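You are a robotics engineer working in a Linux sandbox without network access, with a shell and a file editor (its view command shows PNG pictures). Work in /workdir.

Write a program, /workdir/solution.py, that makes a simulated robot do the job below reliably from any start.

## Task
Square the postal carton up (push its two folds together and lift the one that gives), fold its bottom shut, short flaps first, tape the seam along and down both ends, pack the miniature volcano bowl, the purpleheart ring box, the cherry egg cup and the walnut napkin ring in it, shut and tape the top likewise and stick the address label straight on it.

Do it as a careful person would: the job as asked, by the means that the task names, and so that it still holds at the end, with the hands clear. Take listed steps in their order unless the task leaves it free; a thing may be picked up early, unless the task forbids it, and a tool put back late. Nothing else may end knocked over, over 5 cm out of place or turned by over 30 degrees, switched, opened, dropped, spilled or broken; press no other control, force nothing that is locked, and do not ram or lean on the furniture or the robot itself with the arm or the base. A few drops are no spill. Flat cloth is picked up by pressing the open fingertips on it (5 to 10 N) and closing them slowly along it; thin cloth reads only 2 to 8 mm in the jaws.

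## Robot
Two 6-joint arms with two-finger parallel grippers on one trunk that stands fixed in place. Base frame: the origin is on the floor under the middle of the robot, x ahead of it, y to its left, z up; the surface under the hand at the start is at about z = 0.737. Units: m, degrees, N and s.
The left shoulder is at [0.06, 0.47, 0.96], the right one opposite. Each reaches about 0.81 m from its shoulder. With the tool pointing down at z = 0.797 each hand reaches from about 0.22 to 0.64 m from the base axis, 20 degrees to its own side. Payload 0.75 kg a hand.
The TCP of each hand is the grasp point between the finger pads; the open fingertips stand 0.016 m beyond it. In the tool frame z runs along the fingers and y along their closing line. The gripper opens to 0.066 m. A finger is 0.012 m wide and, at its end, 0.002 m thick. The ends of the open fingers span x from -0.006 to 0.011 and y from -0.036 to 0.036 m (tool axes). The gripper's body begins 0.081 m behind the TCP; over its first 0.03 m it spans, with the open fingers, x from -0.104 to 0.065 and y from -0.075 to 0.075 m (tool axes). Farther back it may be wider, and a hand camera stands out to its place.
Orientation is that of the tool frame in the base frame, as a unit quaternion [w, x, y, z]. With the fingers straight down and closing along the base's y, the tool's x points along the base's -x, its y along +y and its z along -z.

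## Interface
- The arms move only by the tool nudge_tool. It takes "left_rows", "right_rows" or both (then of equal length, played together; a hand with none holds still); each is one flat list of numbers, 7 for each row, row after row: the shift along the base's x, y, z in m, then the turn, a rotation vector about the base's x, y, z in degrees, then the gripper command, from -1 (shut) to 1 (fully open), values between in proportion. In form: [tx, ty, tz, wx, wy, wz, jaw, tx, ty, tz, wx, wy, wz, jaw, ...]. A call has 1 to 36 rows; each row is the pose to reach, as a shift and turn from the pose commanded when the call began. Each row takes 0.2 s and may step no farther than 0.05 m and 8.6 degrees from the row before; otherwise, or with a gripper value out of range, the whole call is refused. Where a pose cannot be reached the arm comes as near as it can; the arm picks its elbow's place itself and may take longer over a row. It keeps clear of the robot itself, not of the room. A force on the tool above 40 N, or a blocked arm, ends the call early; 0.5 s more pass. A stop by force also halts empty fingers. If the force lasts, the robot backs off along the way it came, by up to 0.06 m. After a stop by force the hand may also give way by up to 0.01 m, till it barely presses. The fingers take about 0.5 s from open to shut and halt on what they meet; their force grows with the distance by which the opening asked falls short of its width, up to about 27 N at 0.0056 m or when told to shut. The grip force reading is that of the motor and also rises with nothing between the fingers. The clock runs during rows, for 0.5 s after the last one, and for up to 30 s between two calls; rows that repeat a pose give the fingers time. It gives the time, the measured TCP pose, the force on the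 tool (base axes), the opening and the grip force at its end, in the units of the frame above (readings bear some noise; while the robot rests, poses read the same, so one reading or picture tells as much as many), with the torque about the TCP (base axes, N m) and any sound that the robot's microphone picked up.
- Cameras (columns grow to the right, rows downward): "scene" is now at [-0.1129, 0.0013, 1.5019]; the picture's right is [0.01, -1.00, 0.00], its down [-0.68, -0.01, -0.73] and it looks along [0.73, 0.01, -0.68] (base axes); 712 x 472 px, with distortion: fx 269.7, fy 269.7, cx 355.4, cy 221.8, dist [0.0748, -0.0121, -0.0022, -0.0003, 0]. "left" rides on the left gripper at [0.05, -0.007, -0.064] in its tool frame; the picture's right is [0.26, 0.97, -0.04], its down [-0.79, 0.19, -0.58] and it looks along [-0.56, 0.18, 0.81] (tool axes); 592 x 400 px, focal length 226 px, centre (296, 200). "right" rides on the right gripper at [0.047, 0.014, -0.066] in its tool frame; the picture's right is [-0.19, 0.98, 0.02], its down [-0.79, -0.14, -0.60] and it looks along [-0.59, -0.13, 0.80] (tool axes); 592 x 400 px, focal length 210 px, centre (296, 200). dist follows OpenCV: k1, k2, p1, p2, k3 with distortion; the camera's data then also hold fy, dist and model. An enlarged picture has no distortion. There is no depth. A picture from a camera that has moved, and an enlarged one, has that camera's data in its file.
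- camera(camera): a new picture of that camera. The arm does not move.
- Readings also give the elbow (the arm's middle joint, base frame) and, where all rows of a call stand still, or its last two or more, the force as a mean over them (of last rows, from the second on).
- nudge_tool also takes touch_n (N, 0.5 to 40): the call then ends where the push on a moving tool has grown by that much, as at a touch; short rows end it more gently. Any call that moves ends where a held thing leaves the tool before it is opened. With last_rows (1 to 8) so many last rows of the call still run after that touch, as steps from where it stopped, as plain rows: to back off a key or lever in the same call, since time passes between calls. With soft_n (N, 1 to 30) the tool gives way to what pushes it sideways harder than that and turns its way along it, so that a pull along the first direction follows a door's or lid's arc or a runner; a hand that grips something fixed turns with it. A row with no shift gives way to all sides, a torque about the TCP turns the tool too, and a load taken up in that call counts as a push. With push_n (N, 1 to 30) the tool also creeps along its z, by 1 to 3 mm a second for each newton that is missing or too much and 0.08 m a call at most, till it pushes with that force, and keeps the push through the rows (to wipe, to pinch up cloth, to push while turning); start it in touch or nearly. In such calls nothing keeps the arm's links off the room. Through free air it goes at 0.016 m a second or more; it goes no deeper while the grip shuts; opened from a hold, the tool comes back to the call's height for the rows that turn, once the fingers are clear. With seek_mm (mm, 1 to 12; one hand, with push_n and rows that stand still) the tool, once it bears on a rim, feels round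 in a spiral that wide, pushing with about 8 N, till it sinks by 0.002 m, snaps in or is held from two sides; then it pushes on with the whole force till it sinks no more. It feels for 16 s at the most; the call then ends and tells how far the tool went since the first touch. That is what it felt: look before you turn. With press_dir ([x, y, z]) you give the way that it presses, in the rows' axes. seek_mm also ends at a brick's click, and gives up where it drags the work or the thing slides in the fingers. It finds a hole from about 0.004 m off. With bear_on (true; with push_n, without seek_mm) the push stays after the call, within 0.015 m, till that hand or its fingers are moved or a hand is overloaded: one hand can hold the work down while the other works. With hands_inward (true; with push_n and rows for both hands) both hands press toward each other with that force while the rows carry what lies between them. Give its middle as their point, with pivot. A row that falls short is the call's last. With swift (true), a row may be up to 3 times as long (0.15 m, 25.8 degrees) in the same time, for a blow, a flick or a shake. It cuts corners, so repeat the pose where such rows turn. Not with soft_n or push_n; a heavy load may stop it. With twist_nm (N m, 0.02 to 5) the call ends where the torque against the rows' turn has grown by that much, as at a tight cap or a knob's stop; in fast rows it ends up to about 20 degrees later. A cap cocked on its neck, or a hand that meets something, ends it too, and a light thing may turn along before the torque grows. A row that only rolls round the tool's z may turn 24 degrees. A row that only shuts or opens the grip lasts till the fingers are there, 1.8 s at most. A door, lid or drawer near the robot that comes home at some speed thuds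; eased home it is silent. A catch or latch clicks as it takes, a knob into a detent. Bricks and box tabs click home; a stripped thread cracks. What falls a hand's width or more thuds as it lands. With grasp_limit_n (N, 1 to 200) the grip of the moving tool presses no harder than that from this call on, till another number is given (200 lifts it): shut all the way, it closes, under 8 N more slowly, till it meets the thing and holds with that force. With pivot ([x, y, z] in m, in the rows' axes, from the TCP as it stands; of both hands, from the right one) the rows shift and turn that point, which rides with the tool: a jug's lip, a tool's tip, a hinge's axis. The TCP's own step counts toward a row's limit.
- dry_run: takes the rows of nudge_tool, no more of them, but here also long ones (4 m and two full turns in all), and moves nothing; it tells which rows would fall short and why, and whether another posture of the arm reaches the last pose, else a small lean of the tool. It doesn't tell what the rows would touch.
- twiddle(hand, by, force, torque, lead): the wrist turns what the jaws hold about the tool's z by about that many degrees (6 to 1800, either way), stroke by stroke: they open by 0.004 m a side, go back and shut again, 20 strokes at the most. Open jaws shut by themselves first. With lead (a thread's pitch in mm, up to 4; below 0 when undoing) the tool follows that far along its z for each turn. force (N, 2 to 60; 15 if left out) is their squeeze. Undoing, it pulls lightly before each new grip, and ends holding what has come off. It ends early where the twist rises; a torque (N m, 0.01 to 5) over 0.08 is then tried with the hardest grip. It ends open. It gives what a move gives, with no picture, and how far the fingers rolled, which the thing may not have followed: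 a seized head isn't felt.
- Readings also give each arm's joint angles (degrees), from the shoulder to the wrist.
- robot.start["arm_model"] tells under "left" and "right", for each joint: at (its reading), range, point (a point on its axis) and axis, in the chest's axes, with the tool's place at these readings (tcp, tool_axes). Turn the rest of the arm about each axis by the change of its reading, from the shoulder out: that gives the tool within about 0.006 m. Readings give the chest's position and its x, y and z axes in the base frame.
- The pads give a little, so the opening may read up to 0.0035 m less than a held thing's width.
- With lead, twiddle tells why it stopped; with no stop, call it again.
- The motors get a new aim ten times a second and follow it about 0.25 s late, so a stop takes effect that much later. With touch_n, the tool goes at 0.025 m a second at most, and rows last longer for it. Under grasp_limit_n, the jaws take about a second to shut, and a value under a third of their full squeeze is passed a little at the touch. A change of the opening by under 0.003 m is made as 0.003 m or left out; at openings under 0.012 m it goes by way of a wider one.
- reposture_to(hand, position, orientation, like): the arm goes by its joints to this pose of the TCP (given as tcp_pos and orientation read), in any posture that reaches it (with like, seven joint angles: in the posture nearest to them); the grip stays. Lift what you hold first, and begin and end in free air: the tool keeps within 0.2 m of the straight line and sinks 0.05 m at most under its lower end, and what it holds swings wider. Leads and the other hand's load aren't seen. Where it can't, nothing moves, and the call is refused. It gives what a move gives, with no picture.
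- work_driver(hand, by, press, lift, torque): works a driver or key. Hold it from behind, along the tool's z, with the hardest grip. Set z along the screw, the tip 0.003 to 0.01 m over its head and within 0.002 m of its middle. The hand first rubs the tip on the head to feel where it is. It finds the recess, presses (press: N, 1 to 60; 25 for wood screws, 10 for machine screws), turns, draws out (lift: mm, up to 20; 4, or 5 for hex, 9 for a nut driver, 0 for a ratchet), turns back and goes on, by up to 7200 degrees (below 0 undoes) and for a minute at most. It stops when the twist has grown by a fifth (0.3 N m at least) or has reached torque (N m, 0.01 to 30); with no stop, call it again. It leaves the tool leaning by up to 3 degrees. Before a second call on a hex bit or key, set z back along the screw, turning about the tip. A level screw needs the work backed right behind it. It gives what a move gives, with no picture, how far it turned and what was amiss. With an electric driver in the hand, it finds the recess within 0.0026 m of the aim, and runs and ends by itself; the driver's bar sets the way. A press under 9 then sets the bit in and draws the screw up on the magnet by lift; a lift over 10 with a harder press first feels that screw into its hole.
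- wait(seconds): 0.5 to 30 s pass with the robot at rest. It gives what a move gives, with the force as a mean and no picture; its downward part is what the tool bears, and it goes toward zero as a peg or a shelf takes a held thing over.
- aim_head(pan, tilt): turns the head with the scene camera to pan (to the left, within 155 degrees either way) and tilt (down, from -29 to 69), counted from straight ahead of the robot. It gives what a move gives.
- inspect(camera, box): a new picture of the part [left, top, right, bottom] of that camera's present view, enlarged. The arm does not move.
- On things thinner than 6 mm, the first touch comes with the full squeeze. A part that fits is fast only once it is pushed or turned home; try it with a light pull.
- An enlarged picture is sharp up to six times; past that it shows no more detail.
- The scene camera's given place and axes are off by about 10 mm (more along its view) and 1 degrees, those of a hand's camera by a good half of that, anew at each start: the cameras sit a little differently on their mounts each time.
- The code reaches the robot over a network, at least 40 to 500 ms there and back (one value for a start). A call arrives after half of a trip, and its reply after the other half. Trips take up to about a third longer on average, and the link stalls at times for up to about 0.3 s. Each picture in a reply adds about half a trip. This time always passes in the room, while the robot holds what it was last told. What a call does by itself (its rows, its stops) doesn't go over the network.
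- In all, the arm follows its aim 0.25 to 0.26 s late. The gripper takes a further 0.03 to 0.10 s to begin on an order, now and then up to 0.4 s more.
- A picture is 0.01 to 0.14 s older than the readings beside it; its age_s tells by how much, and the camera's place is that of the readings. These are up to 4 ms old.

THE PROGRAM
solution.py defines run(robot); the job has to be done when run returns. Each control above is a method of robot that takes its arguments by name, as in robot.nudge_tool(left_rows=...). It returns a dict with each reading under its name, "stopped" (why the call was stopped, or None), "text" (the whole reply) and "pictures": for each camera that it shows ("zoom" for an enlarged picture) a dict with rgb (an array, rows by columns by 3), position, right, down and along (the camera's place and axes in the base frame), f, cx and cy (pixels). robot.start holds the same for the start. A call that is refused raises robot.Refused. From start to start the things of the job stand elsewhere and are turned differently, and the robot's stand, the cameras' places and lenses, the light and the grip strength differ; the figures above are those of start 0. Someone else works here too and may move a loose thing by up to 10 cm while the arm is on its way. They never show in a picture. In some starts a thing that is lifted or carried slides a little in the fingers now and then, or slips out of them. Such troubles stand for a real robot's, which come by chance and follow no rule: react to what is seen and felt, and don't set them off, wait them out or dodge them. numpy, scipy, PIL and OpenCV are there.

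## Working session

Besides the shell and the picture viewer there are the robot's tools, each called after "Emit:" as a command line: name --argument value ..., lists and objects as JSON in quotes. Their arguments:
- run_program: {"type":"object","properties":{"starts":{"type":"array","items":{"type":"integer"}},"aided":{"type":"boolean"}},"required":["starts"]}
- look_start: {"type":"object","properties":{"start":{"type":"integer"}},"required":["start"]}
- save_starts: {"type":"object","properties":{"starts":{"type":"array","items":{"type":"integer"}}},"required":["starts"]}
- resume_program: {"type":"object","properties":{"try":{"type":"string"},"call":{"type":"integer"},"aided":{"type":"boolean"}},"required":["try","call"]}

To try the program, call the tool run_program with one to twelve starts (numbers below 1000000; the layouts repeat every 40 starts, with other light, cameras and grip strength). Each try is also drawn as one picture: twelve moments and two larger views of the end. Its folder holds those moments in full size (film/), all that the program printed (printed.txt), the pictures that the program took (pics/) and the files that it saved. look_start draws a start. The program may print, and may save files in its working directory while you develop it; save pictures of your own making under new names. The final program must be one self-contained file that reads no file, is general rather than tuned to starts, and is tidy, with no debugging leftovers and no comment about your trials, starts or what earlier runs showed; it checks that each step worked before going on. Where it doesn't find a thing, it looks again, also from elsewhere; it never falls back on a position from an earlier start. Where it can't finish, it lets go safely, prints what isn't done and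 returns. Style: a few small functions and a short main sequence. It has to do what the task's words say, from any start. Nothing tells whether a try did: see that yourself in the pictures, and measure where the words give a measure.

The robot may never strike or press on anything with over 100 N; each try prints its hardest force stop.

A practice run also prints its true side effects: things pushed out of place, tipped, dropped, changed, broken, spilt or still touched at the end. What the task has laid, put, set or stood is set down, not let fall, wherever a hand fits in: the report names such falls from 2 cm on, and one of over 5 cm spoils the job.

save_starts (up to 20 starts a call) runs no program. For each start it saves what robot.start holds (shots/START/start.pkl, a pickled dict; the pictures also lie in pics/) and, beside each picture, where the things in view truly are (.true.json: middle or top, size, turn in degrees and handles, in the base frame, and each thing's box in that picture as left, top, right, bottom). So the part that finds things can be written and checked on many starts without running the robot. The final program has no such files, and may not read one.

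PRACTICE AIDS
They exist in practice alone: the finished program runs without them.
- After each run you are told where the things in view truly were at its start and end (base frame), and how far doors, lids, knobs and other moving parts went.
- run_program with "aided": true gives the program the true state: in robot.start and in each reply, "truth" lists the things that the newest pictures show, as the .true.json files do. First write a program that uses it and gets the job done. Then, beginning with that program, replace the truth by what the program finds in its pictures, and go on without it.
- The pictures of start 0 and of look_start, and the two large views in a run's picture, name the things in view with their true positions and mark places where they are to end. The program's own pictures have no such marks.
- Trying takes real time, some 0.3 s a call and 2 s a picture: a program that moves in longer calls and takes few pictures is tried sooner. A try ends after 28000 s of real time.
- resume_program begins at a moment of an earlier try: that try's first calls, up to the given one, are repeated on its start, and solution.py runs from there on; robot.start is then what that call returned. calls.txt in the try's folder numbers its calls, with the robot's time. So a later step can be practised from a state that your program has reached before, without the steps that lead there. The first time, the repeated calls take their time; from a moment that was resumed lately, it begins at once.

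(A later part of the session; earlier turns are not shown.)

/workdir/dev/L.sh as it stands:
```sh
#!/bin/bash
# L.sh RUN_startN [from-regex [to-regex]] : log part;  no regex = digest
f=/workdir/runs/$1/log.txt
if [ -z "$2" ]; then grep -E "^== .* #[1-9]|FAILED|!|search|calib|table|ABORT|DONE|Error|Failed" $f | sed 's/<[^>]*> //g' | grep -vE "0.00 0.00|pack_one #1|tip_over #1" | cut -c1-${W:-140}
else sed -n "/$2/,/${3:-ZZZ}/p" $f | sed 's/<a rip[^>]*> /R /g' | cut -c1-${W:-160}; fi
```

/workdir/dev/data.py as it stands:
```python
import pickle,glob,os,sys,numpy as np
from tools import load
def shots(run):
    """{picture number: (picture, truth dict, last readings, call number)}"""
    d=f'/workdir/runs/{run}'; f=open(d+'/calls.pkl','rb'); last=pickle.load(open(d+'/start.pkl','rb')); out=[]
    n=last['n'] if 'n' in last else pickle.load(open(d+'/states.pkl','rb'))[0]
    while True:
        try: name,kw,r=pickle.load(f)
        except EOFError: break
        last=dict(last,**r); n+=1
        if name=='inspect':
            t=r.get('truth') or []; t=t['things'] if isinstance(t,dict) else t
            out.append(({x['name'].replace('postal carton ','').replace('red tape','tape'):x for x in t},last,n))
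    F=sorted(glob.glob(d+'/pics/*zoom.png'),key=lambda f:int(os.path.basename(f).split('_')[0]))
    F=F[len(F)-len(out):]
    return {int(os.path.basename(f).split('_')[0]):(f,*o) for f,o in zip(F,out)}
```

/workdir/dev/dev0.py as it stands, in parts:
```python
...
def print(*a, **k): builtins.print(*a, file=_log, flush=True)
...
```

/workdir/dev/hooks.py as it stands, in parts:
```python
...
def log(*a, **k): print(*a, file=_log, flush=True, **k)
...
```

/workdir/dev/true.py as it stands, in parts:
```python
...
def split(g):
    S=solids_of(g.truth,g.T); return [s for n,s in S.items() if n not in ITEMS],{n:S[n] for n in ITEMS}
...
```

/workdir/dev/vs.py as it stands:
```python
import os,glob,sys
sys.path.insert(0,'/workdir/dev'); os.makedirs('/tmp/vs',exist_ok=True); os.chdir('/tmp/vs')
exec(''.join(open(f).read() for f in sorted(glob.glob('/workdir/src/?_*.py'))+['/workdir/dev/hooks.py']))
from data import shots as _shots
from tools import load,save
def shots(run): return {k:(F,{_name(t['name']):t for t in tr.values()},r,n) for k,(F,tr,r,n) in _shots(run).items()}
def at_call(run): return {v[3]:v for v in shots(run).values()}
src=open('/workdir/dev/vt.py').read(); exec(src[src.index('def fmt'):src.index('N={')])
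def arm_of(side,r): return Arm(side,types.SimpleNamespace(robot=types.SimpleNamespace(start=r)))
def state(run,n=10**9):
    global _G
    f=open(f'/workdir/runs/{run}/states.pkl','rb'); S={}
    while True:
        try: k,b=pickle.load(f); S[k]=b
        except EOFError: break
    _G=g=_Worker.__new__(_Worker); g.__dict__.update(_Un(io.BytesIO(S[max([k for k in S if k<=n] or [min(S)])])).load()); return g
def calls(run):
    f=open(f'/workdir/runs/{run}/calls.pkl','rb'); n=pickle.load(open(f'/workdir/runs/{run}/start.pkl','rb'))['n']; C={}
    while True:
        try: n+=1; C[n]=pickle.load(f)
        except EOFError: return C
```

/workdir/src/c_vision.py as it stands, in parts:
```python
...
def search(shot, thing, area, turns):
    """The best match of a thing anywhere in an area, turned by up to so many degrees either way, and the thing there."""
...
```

```bash
cd /workdir; sed -n 1349,1362p solution.py | cut -c1-100; W=150 dev/L.sh 087_start10 "== 4 tape #0" "== 4 tape #1"
```

```text
    take_gun(g)
    t, end = Taping(g), LONG / 2 + BOARD + 0.012
    hold_flaps(g)
    t.go((at(-0.14, 0.03) + 0.14 * Y, 6), step=0.02)
    t.aim(at(-0.14, 0.025), 6)
    t.roll(at(-end, -0.048), at(-end, -0.006), 6, -X, 4.5, 0.021)
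    t.go((at(-end - 0.015, 0.028), 6))
    t.roll(at(-0.1, 0.012), at(-0.01, 0.012), 6, Z, 6.5, 0.03)
    hold_box(g)
    t.roll(at(-0.02, 0.012), at(0.098, 0.012), 6, Z, 6.5, 0.03)
    t.go((at(0.1, 0.026), 15), (at(0.11, 0.03), 60), (at(end + 0.025, 0.026), 84), step=0.012)
    g.left.move(g.left.goal._replace(push=g.left.goal.push - 4 * g.carton.seam))
    t.roll(at(end, -0.014), at(end, -0.052), 84, X, 5, 0.022)
    t.go((at(end, -0.052), 59, -2 * X), (at(end, -0.052), 44, -2 * X), (at(end - 0.005, -0.052), 33,
== 4 tape #0 call 189 t 423 cpu 35
  190 tape gun 0.75 534 -494 9 | e 5 1 yaw 8
  193 tape gun 0.73 534 -494 9 | e 5 1 yaw 8
  200 0.66 held 151 29 128 rot 0 -4 2 e 0 1 8
  204 carton 0.27 396 -108 -16 94 89 91 88 77 | e 5 2 yaw 163 tilt 90 a 88 bb90 bf79 bl93 br90
  207 0.71 e -5 1 -0 box -5 -4 -3 TRUE -139 -10 26 miss 1 -3 4 lag -0 -1 4 fix -1 2 -3
  209 0.65 e -5 0 1 box -5 -3 -3 TRUE -138 -6 -63 miss 0 -0 -0 lag 2 -2 0 fix -1 2 -3
  212 0.62 e -4 2 0 box -5 -3 -3 TRUE -120 -7 -55 miss 0 1 -0 lag 11 -1 1 fix 7 2 -3
<rip>   214 0.64 e -5 2 0 box -5 -3 -3 TRUE -120 -6 -34 miss 0 1 -0 lag 9 -1 1 fix 14 1 -3
<rip>   216 0.66 e -4 1 -0 box -5 -3 -3 TRUE -120 -5 -13 miss 0 1 -0 lag 4 2 2 fix 17 0 -3
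  220 0.69 e -2 -1 0 box -5 -4 -3 TRUE -108 -4 22 miss 3 0 -4 lag -2 2 1 fix 14 -0 0
  223 0.66 e -3 -2 1 box -5 -3 -2 TRUE -116 -1 2 miss -14 3 -7 lag -14 11 -6 fix 24 -2 -4
  225 0.62 e -4 -2 1 box -6 -3 -2 TRUE -114 13 2 miss -34 15 -7 lag -36 20 -2 fix 49 -13 -5
  228 0.68 e -2 0 1 box -8 -3 -3 TRUE -82 3 23 miss 31 4 -3 lag -4 2 3 fix 23 -16 -3
  230 0.63 e -5 -2 1 box -8 -3 -3 TRUE -98 -15 27 miss 13 -14 1 lag 0 -0 5 fix 13 -6 -4
  232 0.64 e -3 -2 2 box -7 -3 -3 TRUE -109 -4 25 miss 3 -4 -0 lag -1 0 5 fix 10 -2 -3
  235 0.64 e -5 -0 2 box -8 -3 -3 TRUE -113 0 2 miss -10 3 -6 lag -10 7 -0 fix 17 -4 -4
  237 0.63 e -4 -1 2 box -8 -3 -3 TRUE -112 5 2 miss -30 8 -5 lag -29 15 -0 fix 38 -10 -4
  240 0.57 e -5 -2 2 box -10 -3 -3 TRUE -84 -15 24 miss 29 -13 -1 lag 0 -2 5 fix 15 1 -3
  242 0.66 e -5 1 2 box -10 -3 -3 TRUE -108 -6 24 miss 5 -1 -1 lag -1 -0 4 fix 11 2 -1
  245 0.66 e -3 0 2 box -10 -3 -3 TRUE -113 2 3 miss -5 7 -4 lag -8 6 -1 fix 15 -3 -2
  248 0.65 e -4 -2 2 box -10 -3 -3 TRUE -111 -7 25 miss 2 -4 -0 lag -1 1 4 fix 13 -0 -2
  250 0.65 e -5 -1 2 box -10 -3 -3 TRUE -107 -7 21 miss 6 -3 -4 lag 3 -2 0 fix 8 2 1
  252 0.66 e -7 -1 2 box -10 -3 -3 TRUE -114 -6 28 miss -3 -3 3 lag 1 -3 4 fix 11 5 -1
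  255 0.67 e -4 -0 2 box -10 -3 -3 TRUE -112 6 3 miss -5 10 -4 lag -7 6 -1 fix 14 -2 -2
  258 0.66 e -3 1 2 box -10 -3 -3 TRUE -114 -7 25 miss 0 -2 -0 lag -3 2 4 fix 14 -0 -2
  261 0.65 e -3 -1 2 box -11 -3 -3 TRUE -112 1 3 miss -4 4 -5 lag -10 6 -0 fix 17 -3 -2
  263 0.62 e -3 -2 2 box -10 -3 -3 TRUE -112 8 2 miss -27 11 -5 lag -26 13 -1 fix 36 -10 -3
  266 0.58 e -3 0 2 box -10 -3 -3 TRUE -89 -16 24 miss 26 -11 -1 lag 1 -1 4 fix 15 -1 -2
  268 0.64 e -6 -1 1 box -10 -3 -3 TRUE -112 -5 25 miss 0 -2 -1 lag -3 -0 3 fix 15 0 -1
  271 0.66 e -5 1 1 box -10 -3 -3 TRUE -112 2 3 miss -6 7 -5 lag -10 6 -1 fix 19 -5 -2
  274 0.64 e -4 -0 2 box -10 -3 -3 TRUE -111 -8 25 miss 3 -4 -1 lag -3 1 4 fix 16 -2 -1
  276 0.64 e -6 -1 2 box -10 -3 -3 TRUE -108 -8 26 miss 5 -4 1 lag 1 -2 4 fix 12 2 -2
  278 0.66 e -3 -1 2 box -10 -3 -3 TRUE -115 -4 26 miss -1 -2 1 lag -0 -3 5 fix 13 3 -3
  281 0.67 e -3 1 2 box -10 -3 -3 TRUE -114 3 3 miss -6 8 -5 lag -8 5 0 fix 17 -2 -2
  284 0.67 e -4 0 2 box -10 -3 -3 TRUE -111 -5 24 miss 4 0 -2 lag -2 1 4 fix 14 -3 -1
  287 0.64 e -2 2 2 box -10 -3 -3 TRUE -113 -3 3 miss -4 3 -5 lag -8 5 -1 fix 17 -4 -2
  289 0.63 e -1 -1 2 box -10 -3 -3 TRUE -113 7 2 miss -27 10 -5 lag -27 13 -1 fix 36 -11 -2
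  292 0.59 e -4 1 2 box -10 -3 -3 TRUE -90 -9 25 miss 24 -4 -0 lag 2 -0 4 fix 17 -8 -2
  294 0.63 e -6 -0 2 box -11 -3 -3 TRUE -111 -9 24 miss 1 -5 -1 lag -0 -1 3 fix 16 -4 -1
  296 0.66 e -4 1 2 box -11 -3 -3 TRUE -110 -5 22 miss 5 -0 -3 lag 2 -2 1 fix 12 -4 2
  299 0.65 e -3 0 1 box -11 -4 -3 TRUE -113 -1 3 miss -5 3 -5 lag -6 4 -3 fix 16 -6 -1
  300 FAILED the tape gun does not follow the seam @1356: 398 -30 873 yaw 166 tilt 90 a 92 bb90 bf82 bl93 br92 | l 0 -0 -1 F -1 0 17 g 53 | r 4 -3 -4 
<snap>   309 gun back: 522 -493 776 yaw 9 tilt 0 z -1 57 tip 477 -520 155 | l 0 -0 -1 F -1 -0 17 g 53 | r 1 1 -2 F 1 -1 -4 g 53
  316 carton 0.42 386 -103 -15 88 52 108 55 89 | e 5 1 yaw 165 tilt 90 a 92 bb53 bl93
  317 carton 0.26 386 -103 -15 89 90 90 90 90 | e 5 1 yaw 165 tilt 90 a 92 bb53 bl93
  covered -6 -4 -5 -6 -6 -23 -23 -21 -5 -6 -1 3
  covered 0 0 1 0 0 -0 -0 1 1 -0 0 0
== 4 tape #1 call 318 t 623 cpu 52
```

```bash
cd /workdir; cat > dev/rips.py <<'EOF'
import re,sys,glob
for f in sorted(sum((glob.glob(f'/workdir/runs/{r}*/log.txt') for r in sys.argv[1:]),[])):
    out=[]
    for l in open(f):
        if l.startswith('== '):
            if out: print(f.split('/')[3],' '.join(out)[:260])
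            out=[]
        m=re.search(r'TRUE (\S+) (\S+) (\S+)',l)
        if m:
            a,b,h=map(int,m.groups()); r=len(re.findall('rip',l)); s='snap' in l
            if -125<a<0 and -2<h<17: out.append(f"{'R'*r}{'S'*s}{a}/{b}/{h}")
            elif out and (r or s) and a<0: out.append('R'*r+'S'*s+'^')
EOF
python3 dev/rips.py 083 087_start13 087_start4 087_start7 087_start8
```

```text
083_start0 -119/-4/-1 R-99/0/12 R-59/-2/12 R-46/-1/12 R-26/-2/12 R-5/0/12 -5/0/12
083_start1 R-101/-1/12 R-64/-5/13 R-48/-4/13 R-29/-2/13 R-6/0/13 -4/1/13
083_start1 R-108/0/11 -91/-1/12 RR-17/-6/12 -16/-5/12 R-8/-3/12 -8/-3/12
083_start14 R-100/-7/12 -95/4/12 R-64/2/12 R-51/1/12 R-29/0/12 R-8/-1/12 -8/-1/12
083_start14 -114/6/3 R-85/-17/13 RR-91/-1/12 R-66/-7/12 R-48/-7/12 R-25/-5/13 R-5/-5/13 -7/-8/12
083_start2 R-94/1/12 R-58/-2/12 R-46/1/13 R-26/1/13 R-5/0/13 -5/0/13
083_start2 R-101/-3/13 R-59/-5/13 R-48/-2/12 R-28/-3/13 R-6/-2/12 -4/-2/13
083_start2 R-98/-1/13 R-53/-2/13 -40/-2/13 R-22/0/13 R-3/1/14 R-3/1/14
083_start23 R-98/-3/13 R-52/-3/12 -49/-2/12 R-29/-1/12 R-1/-2/13 R-1/-2/12
083_start23 R-95/-1/13 R-56/-9/12 R-44/-4/13 R-30/-1/12 R-6/-2/12 -6/-2/12
083_start28 R-91/-13/12 -96/6/12 -94/1/12 R-62/-10/13 R-42/-4/12 R-28/1/12 R-3/-1/12 -3/-1/12
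083_start5 R-99/0/12 R-59/-7/12 R-47/-1/13 R-32/0/12 R-11/0/12 -9/0/12
083_start5 R-103/-2/12 R-60/-4/12 R-36/5/13 R-22/9/14 R-1/8/14 -1/8/14
083_start5 R-113/-7/5 -93/-1/12 R-61/-8/12 R-45/-3/12 R-28/0/12 R-5/-2/13 -5/-2/13
087_start13 R-89/-11/12 R^ R-92/-2/13 R-75/0/13 R-51/-3/13 R-31/-1/13 R-8/1/13 R-13/-1/13
087_start13 R-118/-4/1 R-107/4/11 -107/3/11 -108/3/11 -105/1/12 R-23/-3/14 -24/-3/14 R-3/-3/14 R-15/-1/14
087_start4 R-100/-9/12 R-72/4/13 R-101/0/12 R-72/-1/13 R-53/0/12 R-32/0/12 R-8/-2/12 R-18/0/12
087_start4 -109/2/8 -108/5/7 -110/8/7 -109/5/8 -110/4/8 -108/5/9 -108/7/8 -109/3/9 -108/6/8 -110/8/8 -110/6/7 -108/7/8 -110/6/7
087_start4 -110/2/7 -110/3/8 -110/5/8 -109/4/8 -110/5/8 -108/8/8 -109/5/8 -108/7/8 -107/5/8 -110/6/9 -109/8/9 -110/6/9 -109/8/9
087_start4 -109/2/7 -108/3/7 -110/5/7 -108/3/8 -108/3/8 -109/4/8 -110/3/8 -110/3/8 -110/2/8 -110/4/7 -110/3/8 -109/4/8 -110/3/8
087_start7 -114/0/2 R-113/-4/6 -110/9/7 -111/3/7 -111/2/7 -105/-3/12 R-69/-3/12 -52/-3/12 R-34/-5/12 R-11/-6/12 R-21/-6/12
087_start7 -112/4/3 -113/5/3 -113/4/3 -112/3/3 -113/5/3 -112/7/3 -112/4/3 -114/3/3 -113/6/3 -112/3/3 -113/7/3 -113/4/3 -112/5/3
087_start7 -113/4/4 -110/7/3 -112/1/3 -111/4/3 -111/0/3 -110/2/3 -106/20/8
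087_start7 -112/2/3 -112/6/3 -112/3/3 -111/5/4 -112/4/4 -112/5/4 -112/4/4 -113/5/4 -112/4/4 -112/3/4 -112/4/4 -113/3/4 -111/3/4
087_start8 R-91/-15/13 -95/-3/13 R-77/-2/13 R-54/-2/13 R-32/-3/13 R-7/-2/13 R-16/-6/13
087_start8 -110/1/8 -108/4/8 -115/5/2 -115/7/2 -116/5/2 -114/4/2 -115/2/2 -114/9/1 -114/2/2 -115/2/2 -115/1/1 -115/2/2 -114/-1/2
087_start8 -109/5/8 -109/4/8 -109/4/8 -110/4/8 -112/2/8 -109/5/8 -112/-2/7 -115/10/2 -114/2/2 -115/3/1 -114/3/2 -109/3/7 -110/5/7
087_start8 -109/3/8 -109/6/8 -109/2/8 -108/2/8 -104/21/11 R-70/-8/13 R-54/-6/12 R-33/-4/13 R-10/-5/13 R-15/-4/13
```

```bash
cd /workdir; for s in 13 8 4; do W=150 dev/L.sh 087_start$s "== 4 tape #0" "== 5" | grep covered; done;  W=150 dev/L.sh 087_start13 "== 4 tape #0" "== 5"; cat dev/sh.py
```

```text
  covered 59 56 55 55 56 56 56 56 57 58 59 63
  covered 66 65 65 64 64 64 65 64 63 63 63 63
  covered 34 35 38 38 39 40 39 38 41 41 42 42
  covered 46 43 43 44 44 43 44 45 46 46 46 49
  covered 48 50 50 47 48 47 49 48 48 45 48 46
  covered 27 27 28 28 29 28 26 23 21 21 22 22
  covered 60 57 57 56 57 59 58 59 59 60 61 64
  covered 65 64 63 63 63 63 64 63 63 63 63 63
  covered 43 45 45 46 45 43 43 41 38 37 37 38
== 4 tape #0 call 244 t 517 cpu 39
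  245 tape gun 0.83 491 -470 -37
  248 tape gun 0.74 491 -470 -37 | e -7 3 yaw -37
  255 0.71 held 147 32 139 rot 3 -2 2 e 5 0 1
  259 carton 0.46 402 -126 -18 93 88 110 88 90 | e -3 3 yaw 161 tilt 90 a 88 bb90 bf84 bl90 br92
  262 0.73 e -0 2 -6 box 4 -1 -4 TRUE -137 -5 28 miss -1 1 1 lag -1 1 1 fix 0 -1 -1
  264 0.69 e -2 2 -5 box 3 -1 -4 TRUE -136 -7 -56 miss -0 -2 -0 lag -2 2 -0 fix 0 1 -1
  267 0.67 e -1 2 -6 box 3 -1 -4 TRUE -120 -6 -50 miss -0 -0 -0 lag 11 -0 -1 fix 8 1 -1
<rip>   269 0.67 e -1 1 -6 box 3 -1 -4 TRUE -120 -5 -29 miss -0 -1 -0 lag 10 -1 -1 fix 15 2 -1
<rip>   271 0.69 e -1 1 -6 box 3 -1 -4 TRUE -119 -3 -8 miss -0 1 -0 lag 6 1 -0 fix 19 1 -1
  275 0.71 e 0 1 -5 box 3 -1 -4 TRUE -87 -3 28 miss 18 1 -2 lag -1 1 1 fix 5 1 1
  277 0.71 e 2 -0 -5 box 2 -1 -4 TRUE -106 -1 30 miss 2 1 -1 lag -3 3 -0 fix 3 -1 2
<rip>   280 0.71 e -1 1 -5 box 2 -1 -2 TRUE -89 -11 12 miss 8 -7 -3 lag 5 1 -3 fix -2 5 -0
<rip>   283 0.71 e 2 -0 -5 box 3 -1 -2 TRUE -111 -0 30 miss -4 2 -3 lag -3 1 -1 fix 1 3 2
<rip>   286 0.72 e 0 1 -5 box 3 -1 -2 TRUE -92 -2 13 miss 6 2 -2 lag 4 1 -3 fix -3 2 0
<rip>   288 0.72 e 1 -1 -5 box 3 -1 -2 TRUE -75 -0 13 miss 0 1 -2 lag 3 2 -1 fix -3 1 -0
<rip>   290 0.72 e -1 1 -5 box 3 -1 -2 TRUE -51 -3 13 miss 0 -0 -2 lag 3 0 -0 fix -3 1 -1
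<rip>   292 0.69 e 1 0 -4 box 3 -1 -2 TRUE -31 -1 13 miss -0 1 -2 lag 3 1 0 fix -3 1 -0
<rip>   294 0.65 e -1 -1 -4 box 3 -1 -2 TRUE -8 1 13 miss -2 1 -1 lag 2 1 0 fix -2 1 -0
  299 0.70 e 1 1 -4 box 2 -1 -2 TRUE -30 -0 30 miss -4 2 -2 lag -3 1 -1 fix 1 -1 2
<rip>   302 0.69 e 2 -1 -4 box 2 -1 -2 TRUE -13 -1 13 miss 7 -0 -1 lag 5 2 -2 fix -4 -0 1
<rip>   304 0.68 e 2 1 -3 box 2 -1 -2 TRUE 10 -3 13 miss 0 -1 -1 lag 3 1 -0 fix -4 0 1
<rip>   306 0.68 e 3 -1 -3 box 2 -1 -2 TRUE 40 1 13 miss 2 1 -0 lag 5 1 0 fix -6 0 1
<rip>   308 0.68 e 1 0 -3 box 2 -1 -2 TRUE 69 0 13 miss -0 1 0 lag 3 2 0 fix -6 -1 1
<rip>   310 0.68 e 3 -0 -2 box 2 -1 -2 TRUE 98 0 13 miss 1 0 1 lag 4 2 0 fix -6 -1 1
  315 0.73 e 2 -3 3 box 3 -1 -2 TRUE 133 2 2 miss -7 -2 13 lag -0 3 8 fix -1 1 -9
  317 0.71 e 4 -4 0 box 3 -1 -2 TRUE 136 4 -10 miss -2 -1 -2 lag -3 2 6 fix 1 1 -8
<rip>   320 0.73 e 3 -2 4 box 3 -1 -2 TRUE 123 5 -17 miss 3 2 3 lag 0 2 9 fix 1 -0 -10
<rip>   322 0.73 e 2 -3 2 box 2 -1 -2 TRUE 123 4 -41 miss 2 2 -4 lag -0 2 7 fix 1 -1 -7
  324 0.73 e 2 -4 5 box 3 -1 -2 TRUE 123 5 -56 miss 1 0 3 lag -1 1 9 fix 1 -1 -9
<snap>   336 gun back: 486 -472 767 yaw -41 tilt 0 z 1 59 tip 432 -446 154 | l 1 1 0 F 1 0 -3 g 53 | r 0 0 -3 F -0 -0 -3 g 52
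  339 carton 0.44 401 -130 -19 92 90 90 90 90 | e -2 2 yaw 161 tilt 90 a 87 bb90 bl90
  340 carton 0.45 401 -130 -19 92 90 90 90 90 | e -2 2 yaw 161 tilt 90 a 87 bb90 bl90
  covered 59 56 55 55 56 56 56 56 57 58 59 63
  covered 66 65 65 64 64 64 65 64 63 63 63 63
  covered 34 35 38 38 39 40 39 38 41 41 42 42
== 5 tip_over #0 call 345 t 706 cpu 51
# sh.py RUN:CALL ... -> pics/m.png
from vs import *
A=[a.split(':') for a in sys.argv[1:]]; S={r:at_call(r) for r,_ in A}
ims=[cv2.putText(np.ascontiguousarray(cv2.resize(load(S[r][int(n)][0])['rgb'],(600,400),interpolation=cv2.INTER_AREA)),f'{r[9:]}:{n}',(2,16),0,.6,(255,255,0),2) for r,ns in A for n in ns.split(',')]
tile(ims,2 if len(ims) in(1,2,4) else 3)
```

```bash
cd /workdir; W=130 dev/L.sh 087_start6 "== 4 tape #2" "== 4 tape #3" | sed -E 's/ e [-0-9 ]+ box [-0-9 ]+ TRUE/ T/' | awk 'NR<14 || NR>38'; W=130 dev/L.sh 087_start15 "== 4 tape #0" "== 4 tape #1" | sed -E 's/ e [-0-9 ]+ box [-0-9 ]+ TRUE/ T/'
```

```text
== 4 tape #2 call 465 t 794 cpu 77
  466 tape gun 0.77 480 -476 38 | e 2 2 yaw 37
  469 tape gun 0.77 480 -476 38 | e 2 2 yaw 37
  476 0.70 held 146 30 136 rot 3 -2 2 e -2 1 3
  480 carton 0.34 402 -78 -15 90 100 89 90 100 | e -1 2 yaw 164 tilt 90 a 90 bb90 bf79 bl94 br92
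  483 0.72 T -137 -6 35 miss 0 -4 12 lag 1 -1 8 fix -0 3 -9
  485 0.69 T -139 2 10 miss -0 7 -12 lag -0 4 -4 fix 0 -2 -0
  !! limit 486 right -99 sing 82 28 38 0 28 25 82 -48 main:203/_run_code:88/tape:1353/aim:1324
  487 0.73 T -128 -9 7 miss 12 -3 -16 lag 9 2 -14 fix -10 0 13
  489 0.62 T -148 -3 -47 miss -0 2 0 lag -2 3 -1 fix -10 -1 13
  492 0.68 T -121 -11 -33 miss -0 -8 0 lag 13 -5 6 fix -0 4 13
  495 0.64 T -141 2 -48 miss -0 6 0 lag -3 3 -1 fix -0 -0 13
  497 0.64 T -140 -5 -43 miss -0 -2 0 lag -1 0 4 fix -0 1 13
<rip>   557 0.67 T 13 -1 13 miss 4 0 1 lag 5 -0 1 fix -4 8 -0
<rip>   559 0.67 T 41 -1 12 miss 2 1 1 lag 7 -0 0 fix -5 7 0
<rip>   561 0.66 T 70 -2 13 miss 3 1 1 lag 7 0 0 fix -7 6 0
<rip>   563 0.66 T 97 -1 13 miss 0 2 1 lag 8 3 -0 fix -8 5 -0
  568 0.72 T 132 -2 2 miss -9 -3 5 lag -1 2 10 fix -0 7 -4
  570 0.74 T 142 1 -1 miss 2 -4 -1 lag 2 -0 11 fix -2 10 -3
<rip>   573 0.75 T 120 19 -19 miss -5 40 -2 lag -1 2 9 fix -3 -17 -2
  576 0.72 T 140 -35 -4 miss -2 -38 2 lag -1 3 13 fix -2 13 -4
  578 0.74 T 137 22 -11 miss -1 22 4 lag -1 1 9 fix -1 -4 -8
  580 0.74 T 136 8 -12 miss -6 38 -6 lag -3 3 10 fix 4 -35 -3
  583 0.70 T 123 -51 -14 miss -7 -50 4 lag -7 4 12 fix -1 1 -6
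  586 0.73 T 140 9 -13 miss -2 38 -7 lag -1 1 8 fix 1 -30 0
  588 0.72 T 142 -51 0 miss -1 -52 6 lag -2 2 15 fix 2 11 -5
  590 0.73 T 140 19 -13 miss 4 20 -3 lag -1 -0 7 fix -2 -4 -2
  593 0.73 T 122 6 -17 miss -1 33 1 lag 2 -1 10 fix -0 -28 -3
  596 0.71 T 144 -48 -6 miss -1 -49 1 lag -1 1 14 fix 1 12 -3
  598 0.75 T 140 23 -13 miss 5 22 -5 lag 0 0 8 fix -3 -6 0
  600 0.74 T 136 7 -8 miss -7 36 -1 lag -2 3 7 fix 2 -35 1
  603 0.70 T 125 -50 -13 miss -7 -52 6 lag -6 2 12 fix -2 1 -3
  606 0.74 T 139 18 -13 miss 3 13 -5 lag -1 2 8 fix -4 -9 1
  608 0.72 T 133 9 -8 miss -11 35 0 lag -4 4 8 fix 5 -37 1
  610 0.71 T 148 -53 -3 miss 3 -57 5 lag -2 1 14 fix 2 9 -3
  613 0.75 T 121 21 -19 miss 5 24 -1 lag -3 2 11 fix -0 -7 -2
  616 0.74 T 138 9 -19 miss -4 38 -7 lag -2 2 9 fix 3 -38 3
  618 0.72 T 147 -49 -10 miss 1 -57 1 lag -1 -0 14 fix 2 8 3
  adopt 9 -4 -4
  620 0.71 T 138 7 0 miss 3 1 5 lag -1 0 9 fix -2 -1 -4
  623 0.73 T 124 2 -9 miss 5 -6 -2 lag 6 -4 13 fix 2 3 -2
  626 0.75 T 139 13 -2 miss -1 32 -4 lag 2 -2 9 fix 2 -22 2
  628 0.70 T 143 -42 5 miss 0 -46 12 lag -1 0 13 fix 2 15 -8
  630 0.73 T 139 23 -9 miss 4 12 -11 lag -0 0 8 fix -1 5 1
<rip>   633 0.73 T 112 11 6 miss -10 34 12 lag -4 -1 20 fix -4 -19 -7
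  636 0.69 T 135 -40 3 miss -8 -44 9 lag -1 -0 15 fix 2 16 -15
  638 0.77 T 136 23 -11 miss 4 17 -15 lag -0 0 8 fix -2 3 -3
  640 0.75 T 132 12 2 miss -9 34 0 lag -3 2 9 fix 6 -24 -3
  643 0.70 T 120 -44 2 miss -1 -44 17 lag -9 2 18 fix -1 6 -15
  646 0.75 T 140 8 -10 miss 1 8 -3 lag 1 -2 10 fix -1 -0 -13
  648 0.75 T 138 4 -7 miss -0 4 2 lag 0 1 11 fix -1 -3 -15
  650 0.74 T 137 1 -9 miss -0 1 1 lag -1 1 11 fix -1 -4 -16
<rip>   653 0.76 T 121 3 -19 miss 3 0 -4 lag 0 0 12 fix -1 -4 -14
  655 0.74 T 121 6 -38 miss 3 7 -1 lag -1 1 11 fix -1 -9 -13
  658 0.74 T 140 -1 -10 miss 4 -2 -0 lag 1 -2 10 fix -4 -8 -13
<rip>   661 0.74 T 121 4 -16 miss 4 -0 0 lag 3 -1 13 fix -2 -8 -13
  662 FAILED the tape gun does not follow the seam @1361: 398 -2 869 yaw 165 tilt 90 a 92 bb90 bf90 bl94 br92 | l -12 -8 -1 F 2 -2
<rip, snap>   672 gun back: 481 -480 771 yaw 36 tilt 0 z -4 54 tip 441 -530 157 | l -12 -8 -1 F 2 -2 19 g 53 | r 0 -2 -0 F 0 0 -3 
  679 carton 0.39 382 -75 -15 88 98 100 89 100 | e -0 2 yaw 165 tilt 90 a 92 bb90 bl94
  680 carton 0.38 381 -75 -15 88 90 90 90 90 | e -1 2 yaw 165 tilt 90 a 92 bb90 bl94
  covered 41 41 41 42 42 42 42 42 42 42 43 45
  covered 45 44 43 43 43 43 43 43 43 38 9 0
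== 4 tape #3 call 681 t 1092 cpu 109
== 4 tape #0 call 260 t 458 cpu 42
  261 tape gun 0.78 450 -387 -19 | e -4 -3 yaw -19
  264 tape gun 0.72 450 -387 -19 | e -4 -3 yaw -19
  271 0.69 held 158 21 123 rot -3 -6 4 e 10 8 9
  275 carton 0.34 406 -105 -17 93 90 110 89 78 | e -5 -5 yaw 162 tilt 90 a 87 bb90 bf79 bl97 br97 tb-2
  278 0.69 T -138 -4 25 miss -1 4 2 lag -1 -1 2 fix 1 -3 -1
  280 0.64 T -135 -9 -56 miss 0 -2 0 lag -0 1 4 fix 1 -2 -1
<rip>   283 0.62 T -122 -7 -53 miss -0 -1 -0 lag 5 -1 -1 fix 4 -1 -1
<rip>   285 0.63 T -121 -4 -31 miss -0 4 -0 lag 2 2 -1 fix 5 -4 -1
<rip>   287 0.66 T -121 -6 -7 miss -0 1 0 lag 1 2 3 fix 6 -4 -1
  291 0.70 T -99 -9 28 miss 7 -1 -1 lag 1 -0 1 fix 0 -4 -1
<rip>   294 0.69 T -93 -18 13 miss 6 -10 -1 lag 5 -0 1 fix -4 3 -0
  297 0.67 T -112 -1 27 miss -6 7 -5 lag -3 1 -4 fix 1 -2 3
  299 0.67 T -109 -6 33 miss -2 1 2 lag -2 0 -1 fix 2 -3 2
<rip>   302 0.69 T -89 -7 13 miss 9 -0 -0 lag 7 0 -1 fix -4 -3 1
  304 0.69 T -74 -5 13 miss 3 -0 -1 lag 6 0 -0 fix -6 -3 0
<rip>   306 0.68 T -53 -6 13 miss 0 0 -1 lag 6 -0 -0 fix -6 -3 0
<rip>   308 0.64 T -29 -6 13 miss 1 0 -0 lag 7 0 0 fix -7 -3 0
<rip>   310 0.58 T -8 -6 13 miss -0 -0 -0 lag 6 1 -0 fix -7 -3 0
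  315 0.66 T -32 -3 32 miss -7 3 1 lag -1 1 1 fix -1 -6 -0
  317 0.66 T -22 -9 31 miss 2 -1 -0 lag 2 1 1 fix -2 -5 -0
<rip>   320 0.66 T -15 -8 13 miss 5 -1 -0 lag 5 1 0 fix -6 -4 -0
<rip>   322 0.63 T 13 -7 13 miss 3 -2 -0 lag 6 -0 -0 fix -8 -3 -0
<rip>   324 0.62 T 39 -7 13 miss 0 -0 -1 lag 6 -0 -0 fix -8 -3 -0
<rip>   326 0.61 T 70 -6 13 miss 1 1 0 lag 6 1 0 fix -8 -4 -0
<rip>   328 0.60 T 100 -8 13 miss 1 -1 1 lag 6 -0 -0 fix -9 -3 -0
  333 0.65 T 135 -0 -9 miss -5 -0 1 lag 3 -1 4 fix -5 -3 -1
  336 0.69 T 122 15 -37 miss -0 12 -18 lag -3 2 6 fix -7 -12 12
  adopt 5 -5 -7
  339 0.66 T 139 6 -4 miss -0 6 7 lag -1 3 7 fix 0 -5 -5
  341 0.67 T 137 0 -8 miss -1 0 3 lag -2 2 9 fix 1 -5 -8
<rip>   344 0.67 T 124 -3 -20 miss 1 -2 -1 lag 1 0 7 fix 1 -4 -7
<rip>   346 0.67 T 123 0 -41 miss 2 -1 -5 lag -1 -1 4 fix 1 -3 -4
  348 0.67 T 124 2 -52 miss 3 2 5 lag -0 2 10 fix 1 -5 -7
<snap>   360 gun back: 454 -382 770 yaw -24 tilt 0 z -1 57 tip 388 -374 154 | l -1 1 4 F -1 0 -4 g 53 | r -1 2 -3 F 0 -0 -3 g 52
  363 carton 0.46 406 -110 -18 92 101 110 96 100 | e -3 -3 yaw 162 tilt 90 a 87 bb90 bl95
  364 carton 0.44 406 -110 -18 92 90 90 90 90 | e -3 -3 yaw 162 tilt 90 a 87 bb90 bl95
  covered 29 30 30 30 30 31 29 29 30 30 31 33
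  covered 31 30 30 30 30 30 30 29 29 30 30 29
  covered 13 15 13 11 13 12 13 15 15 15 16 15
== 4 tape #1 call 369 t 619 cpu 57
```

```bash
cd /workdir/dev; cat og.py tp.py; OMP_NUM_THREADS=1 python3 sh.py 087_start6:570,573,576,578,580,583; OMP_NUM_THREADS=1 python3 tp.py 087_start6 566 600
```

```text
# og.py RUN:n,n : gun model at true pose (yellow)
from vs import *
ims=[]
for a in sys.argv[1:]:
    run,ns=a.split(':'); S=at_call(run); L=open(f'/workdir/runs/{run}/log.txt').read(); gauge=np.r_[np.median(np.array(re.findall(r'carton .* \| e (-?\d+) (-?\d+)',L),float),0),float(re.search(r'table e (.*)',L)[1])]/1000
    for n in map(int,ns.split(',')):
        g=state(run,n); F,g.truth,r,_=S[n]; g.right.read(r); sh=Shot(load(F),g.head.error)
        if g.right.gap<.03: c,G=gun_true(g,g.right.R@HELD.R)
        else: t=g.truth['tape gun']; c,G=V(*t['centre']),turn(Z,t['yaw'])
        P=placed(rigid_shape('tape gun'),Pose(c-G@(.029*Z)+gauge,G)); k=3
        im=cv2.resize(np.uint8(255*(sh.rgb/255.)**.7),None,fx=k,fy=k,interpolation=cv2.INTER_CUBIC)
        a_,b,t=outline(P,sh,3,()); px=sh.pixel(corners(P))
        for p in (px[a_]+t*(px[b]-px[a_])+.5+.5j)*k: cv2.circle(im,(round(p.real),round(p.imag)),1,(0,255,255),-1)
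        cx,cy=int((px.real.min()+px.real.max())/2*k),int((px.imag.min()+px.imag.max())/2*k); im=np.pad(im,((600,600),(600,600),(0,0)))[cy+600-520:cy+600+520,cx+600-220:cx+600+220]
        ims.append(np.ascontiguousarray(im))
tile(ims,4)
# tp.py RUN a b : true roller place, steer/camber vs true box, gun in hand (handle-axis, droop, in-plane), box move, forces
from vs import *
r,a,b=sys.argv[1],int(sys.argv[2]),int(sys.argv[3]); S=at_call(r); g=state(r,a); c0=None
for l in open(f'/workdir/runs/{r}/log.txt'):
    m=re.search(r'^(.*?) +(\d+) ([\d.]+) e (.*?) (box .*? )?(TRUE .*? )?miss (.*) lag (.*) fix (.*)',l)
    if m and a<=int(m[2])<=b:
        F,g.truth,x,n=S[int(m[2])]; g.right.read(x); g.left.read(x); c,G=gun_true(g,g.right.R@HELD.R); t=g.truth.get('postal carton')
        if t: yaw=(t['yaw']+90)%180-90; B=axes(-heading(yaw)); cc=V(*t['centre']); c0=cc if c0 is None else c0
        ax=G[:,2]@B
        print(n,f"{'S'*('snap' in m[1])+'r'*('rip' in m[1]):2}",(m[6] or '')[5:],'| st',fmt(np.degrees(ax[[0,2]])),'| in hand',fmt(rotvec(HELD.R.T@g.right.R.T@G)),'| box',fmt((cc-c0)[:2]*1000),round(yaw),'| lag',m[8],'| F',fmt(g.right.force@B),f'g{g.right.gap*1000:.0f}')
568    132 -2 2  | st -6 -3 | in hand 3 -7 0 | box 0 0 -15 | lag -1 2 10 | F 1 0 -2 g22
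570    142 1 -1  | st -7 -3 | in hand 3 -8 0 | box 0 0 -15 | lag 2 -0 11 | F 1 -2 -2 g22
573 r  120 19 -19  | st -2 -4 | in hand 5 -12 -2 | box 0 0 -15 | lag -1 2 9 | F 7 -0 -2 g22
576    140 -35 -4  | st -1 -4 | in hand 4 -12 -2 | box 0 0 -15 | lag -1 3 13 | F -3 6 -2 g22
578    137 22 -11  | st -7 -4 | in hand 5 -12 -2 | box 0 0 -15 | lag -1 1 9 | F 2 -3 -8 g22
580    136 8 -12  | st -8 -5 | in hand 5 -12 -2 | box 0 0 -15 | lag -3 3 10 | F -2 4 -2 g22
583    123 -51 -14  | st -1 -4 | in hand 5 -12 -2 | box 0 0 -15 | lag -7 4 12 | F 3 3 -1 g22
586    140 9 -13  | st -8 -4 | in hand 5 -12 -2 | box 0 0 -15 | lag -1 1 8 | F 3 -3 -7 g22
588    142 -51 0  | st -2 -5 | in hand 5 -12 -2 | box 0 0 -15 | lag -2 2 15 | F -3 5 -2 g22
590    140 19 -13  | st -9 -4 | in hand 5 -11 -2 | box 0 0 -15 | lag -1 -0 7 | F 3 -4 -8 g22
593    122 6 -17  | st -9 -4 | in hand 5 -13 -2 | box 0 0 -15 | lag 2 -1 10 | F 8 1 -1 g22
596    144 -48 -6  | st -1 -5 | in hand 6 -12 -2 | box 0 0 -15 | lag -1 1 14 | F -3 6 -3 g22
598    140 23 -13  | st -7 -4 | in hand 5 -13 -2 | box 0 0 -15 | lag 0 0 8 | F 4 -4 -8 g22
600    136 7 -8  | st -8 -4 | in hand 5 -12 -2 | box 0 0 -15 | lag -2 3 7 | F 1 0 -7 g22
```

View /workdir/pics/m.png

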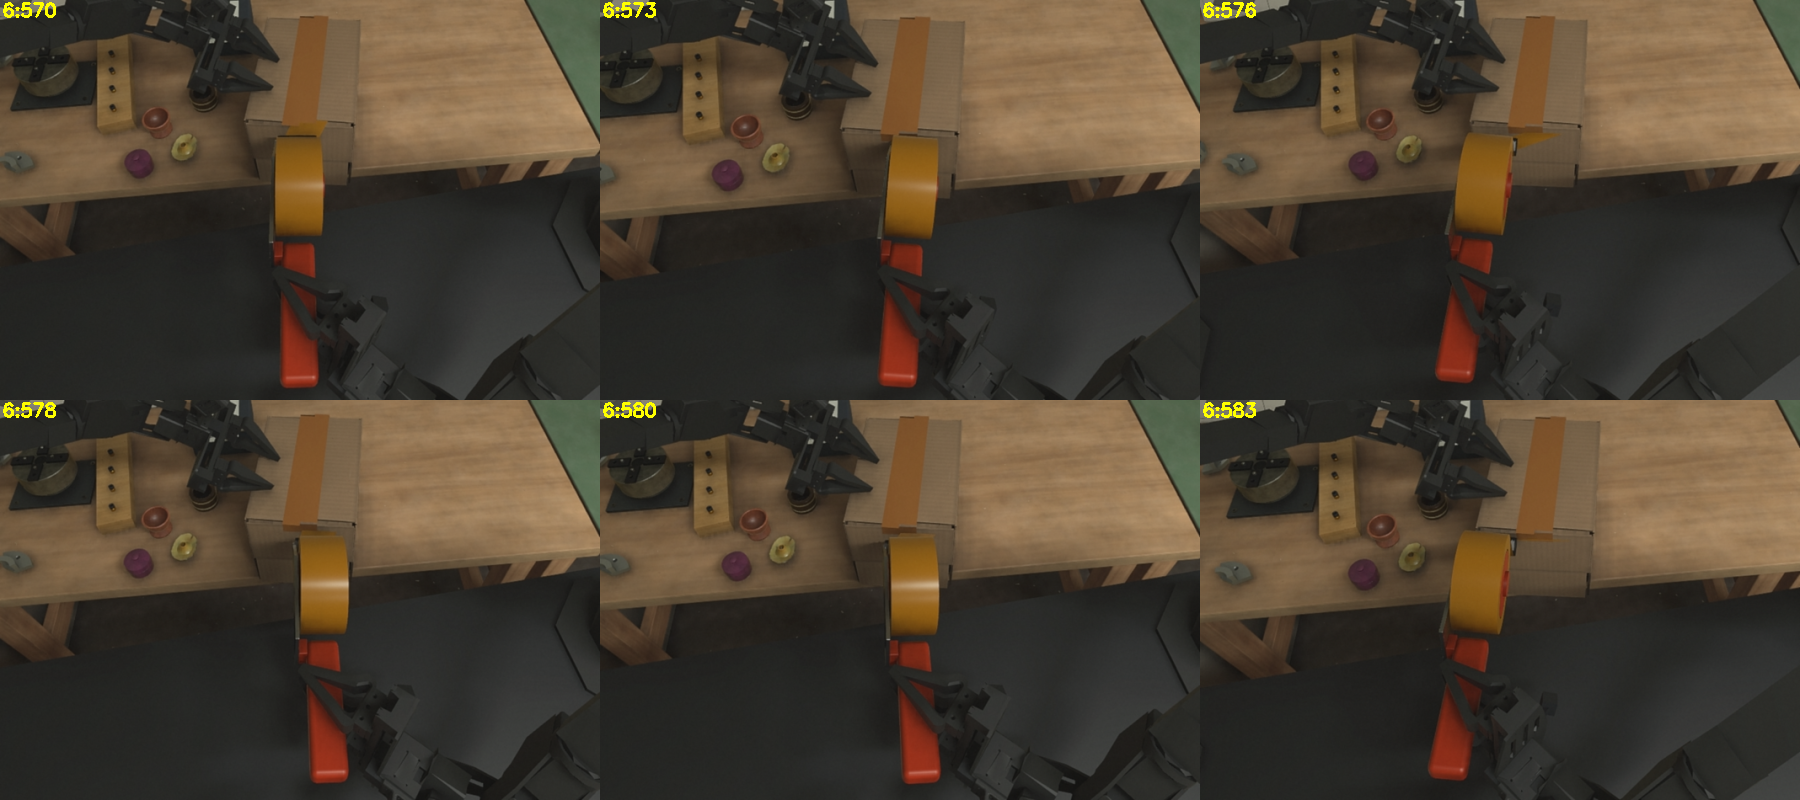

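```bash
cd /workdir; grep -E " (56[38]|57[0-9]|58[0-9]|62[03]|646|648|65[035]) [0-9.]+ e" runs/087_start6/log.txt | cut -c1-130; cd dev; cat > x4.py <<'EOF'
from vs import *
C=calls('087_start6')
for n in (568,570,573,576,578,580,583,586,588): print(n, C[n][2].get('right_joint angles'), C[n][2].get('right_tcp_pos'), C[n][2].get('clock'), C[n-1][2].get('clock'), C[n-1][2].get('right_joint angles'))
EOF
python3 x4.py
```

```text
<rip>   563 0.66 e 2 1 4 box 0 -2 3 TRUE 97 -1 13 miss 0 2 1 lag 8 3 -0 fix -8 5 -0
  568 0.72 e -2 -1 -1 box 0 -2 3 TRUE 132 -2 2 miss -9 -3 5 lag -1 2 10 fix -0 7 -4
  570 0.74 e -1 -5 -3 box -1 -2 3 TRUE 142 1 -1 miss 2 -4 -1 lag 2 -0 11 fix -2 10 -3
<rip>   573 0.75 e -2 -6 6 box 2 -25 3 TRUE 120 19 -19 miss -5 40 -2 lag -1 2 9 fix -3 -17 -2
  576 0.72 e 0 -1 4 box -1 -13 3 TRUE 140 -35 -4 miss -2 -38 2 lag -1 3 13 fix -2 13 -4
  578 0.74 e -4 4 12 box -3 -14 3 TRUE 137 22 -11 miss -1 22 4 lag -1 1 9 fix -1 -4 -8
  580 0.74 e -2 4 3 box 2 -25 3 TRUE 136 8 -12 miss -6 38 -6 lag -3 3 10 fix 4 -35 -3
  583 0.70 e -2 0 7 box -1 -14 3 TRUE 123 -51 -14 miss -7 -50 4 lag -7 4 12 fix -1 1 -6
  586 0.73 e -2 3 3 box 2 -26 3 TRUE 140 9 -13 miss -2 38 -7 lag -1 1 8 fix 1 -30 0
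  588 0.72 e -0 1 3 box -2 -14 3 TRUE 142 -51 0 miss -1 -52 6 lag -2 2 15 fix 2 11 -5
  620 0.71 e -0 -2 1 box -4 -14 3 TRUE 138 7 0 miss 3 1 5 lag -1 0 9 fix -2 -1 -4
  623 0.73 e -1 -6 -5 box -4 -13 3 TRUE 124 2 -9 miss 5 -6 -2 lag 6 -4 13 fix 2 3 -2
  646 0.75 e -1 -1 4 box 0 -3 3 TRUE 140 8 -10 miss 1 8 -3 lag 1 -2 10 fix -1 -0 -13
  648 0.75 e 1 -1 6 box 0 -3 3 TRUE 138 4 -7 miss -0 4 2 lag 0 1 11 fix -1 -3 -15
  650 0.74 e 1 -1 7 box 0 -3 3 TRUE 137 1 -9 miss -0 1 1 lag -1 1 11 fix -1 -4 -16
<rip>   653 0.76 e 3 -5 4 box 0 -3 3 TRUE 121 3 -19 miss 3 0 -4 lag 0 0 12 fix -1 -4 -14
  655 0.74 e 2 -0 7 box 0 -2 3 TRUE 121 6 -38 miss 3 7 -1 lag -1 1 11 fix -1 -9 -13
568 None None None 940.7 [114.3, 25.7, 0.0, 113.7, -102.3, 81.0, 53.7]
570 None None None 942.2 [115.8, 25.9, 0.0, 114.3, -102.4, 81.4, 54.7]
573 None None None 945.5 [113.4, 25.5, 0.0, 117.9, -104.2, 80.9, 57.7]
576 None None None 949.0 [111.0, 31.5, 0.0, 102.6, -103.7, 78.3, 48.9]
578 None None None 951.6 [116.8, 21.6, 0.0, 123.5, -106.1, 80.1, 59.3]
580 None None None 953.2 [115.5, 21.9, 0.0, 123.3, -108.4, 79.0, 60.5]
583 None None None 958.7 [107.8, 33.1, 0.0, 101.9, -106.1, 75.8, 49.8]
586 None None None 962.6 [116.0, 22.9, 0.0, 121.6, -107.1, 79.2, 58.9]
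588 None None None 965.2 [110.2, 32.2, 0.0, 100.4, -104.5, 76.9, 47.3]
```

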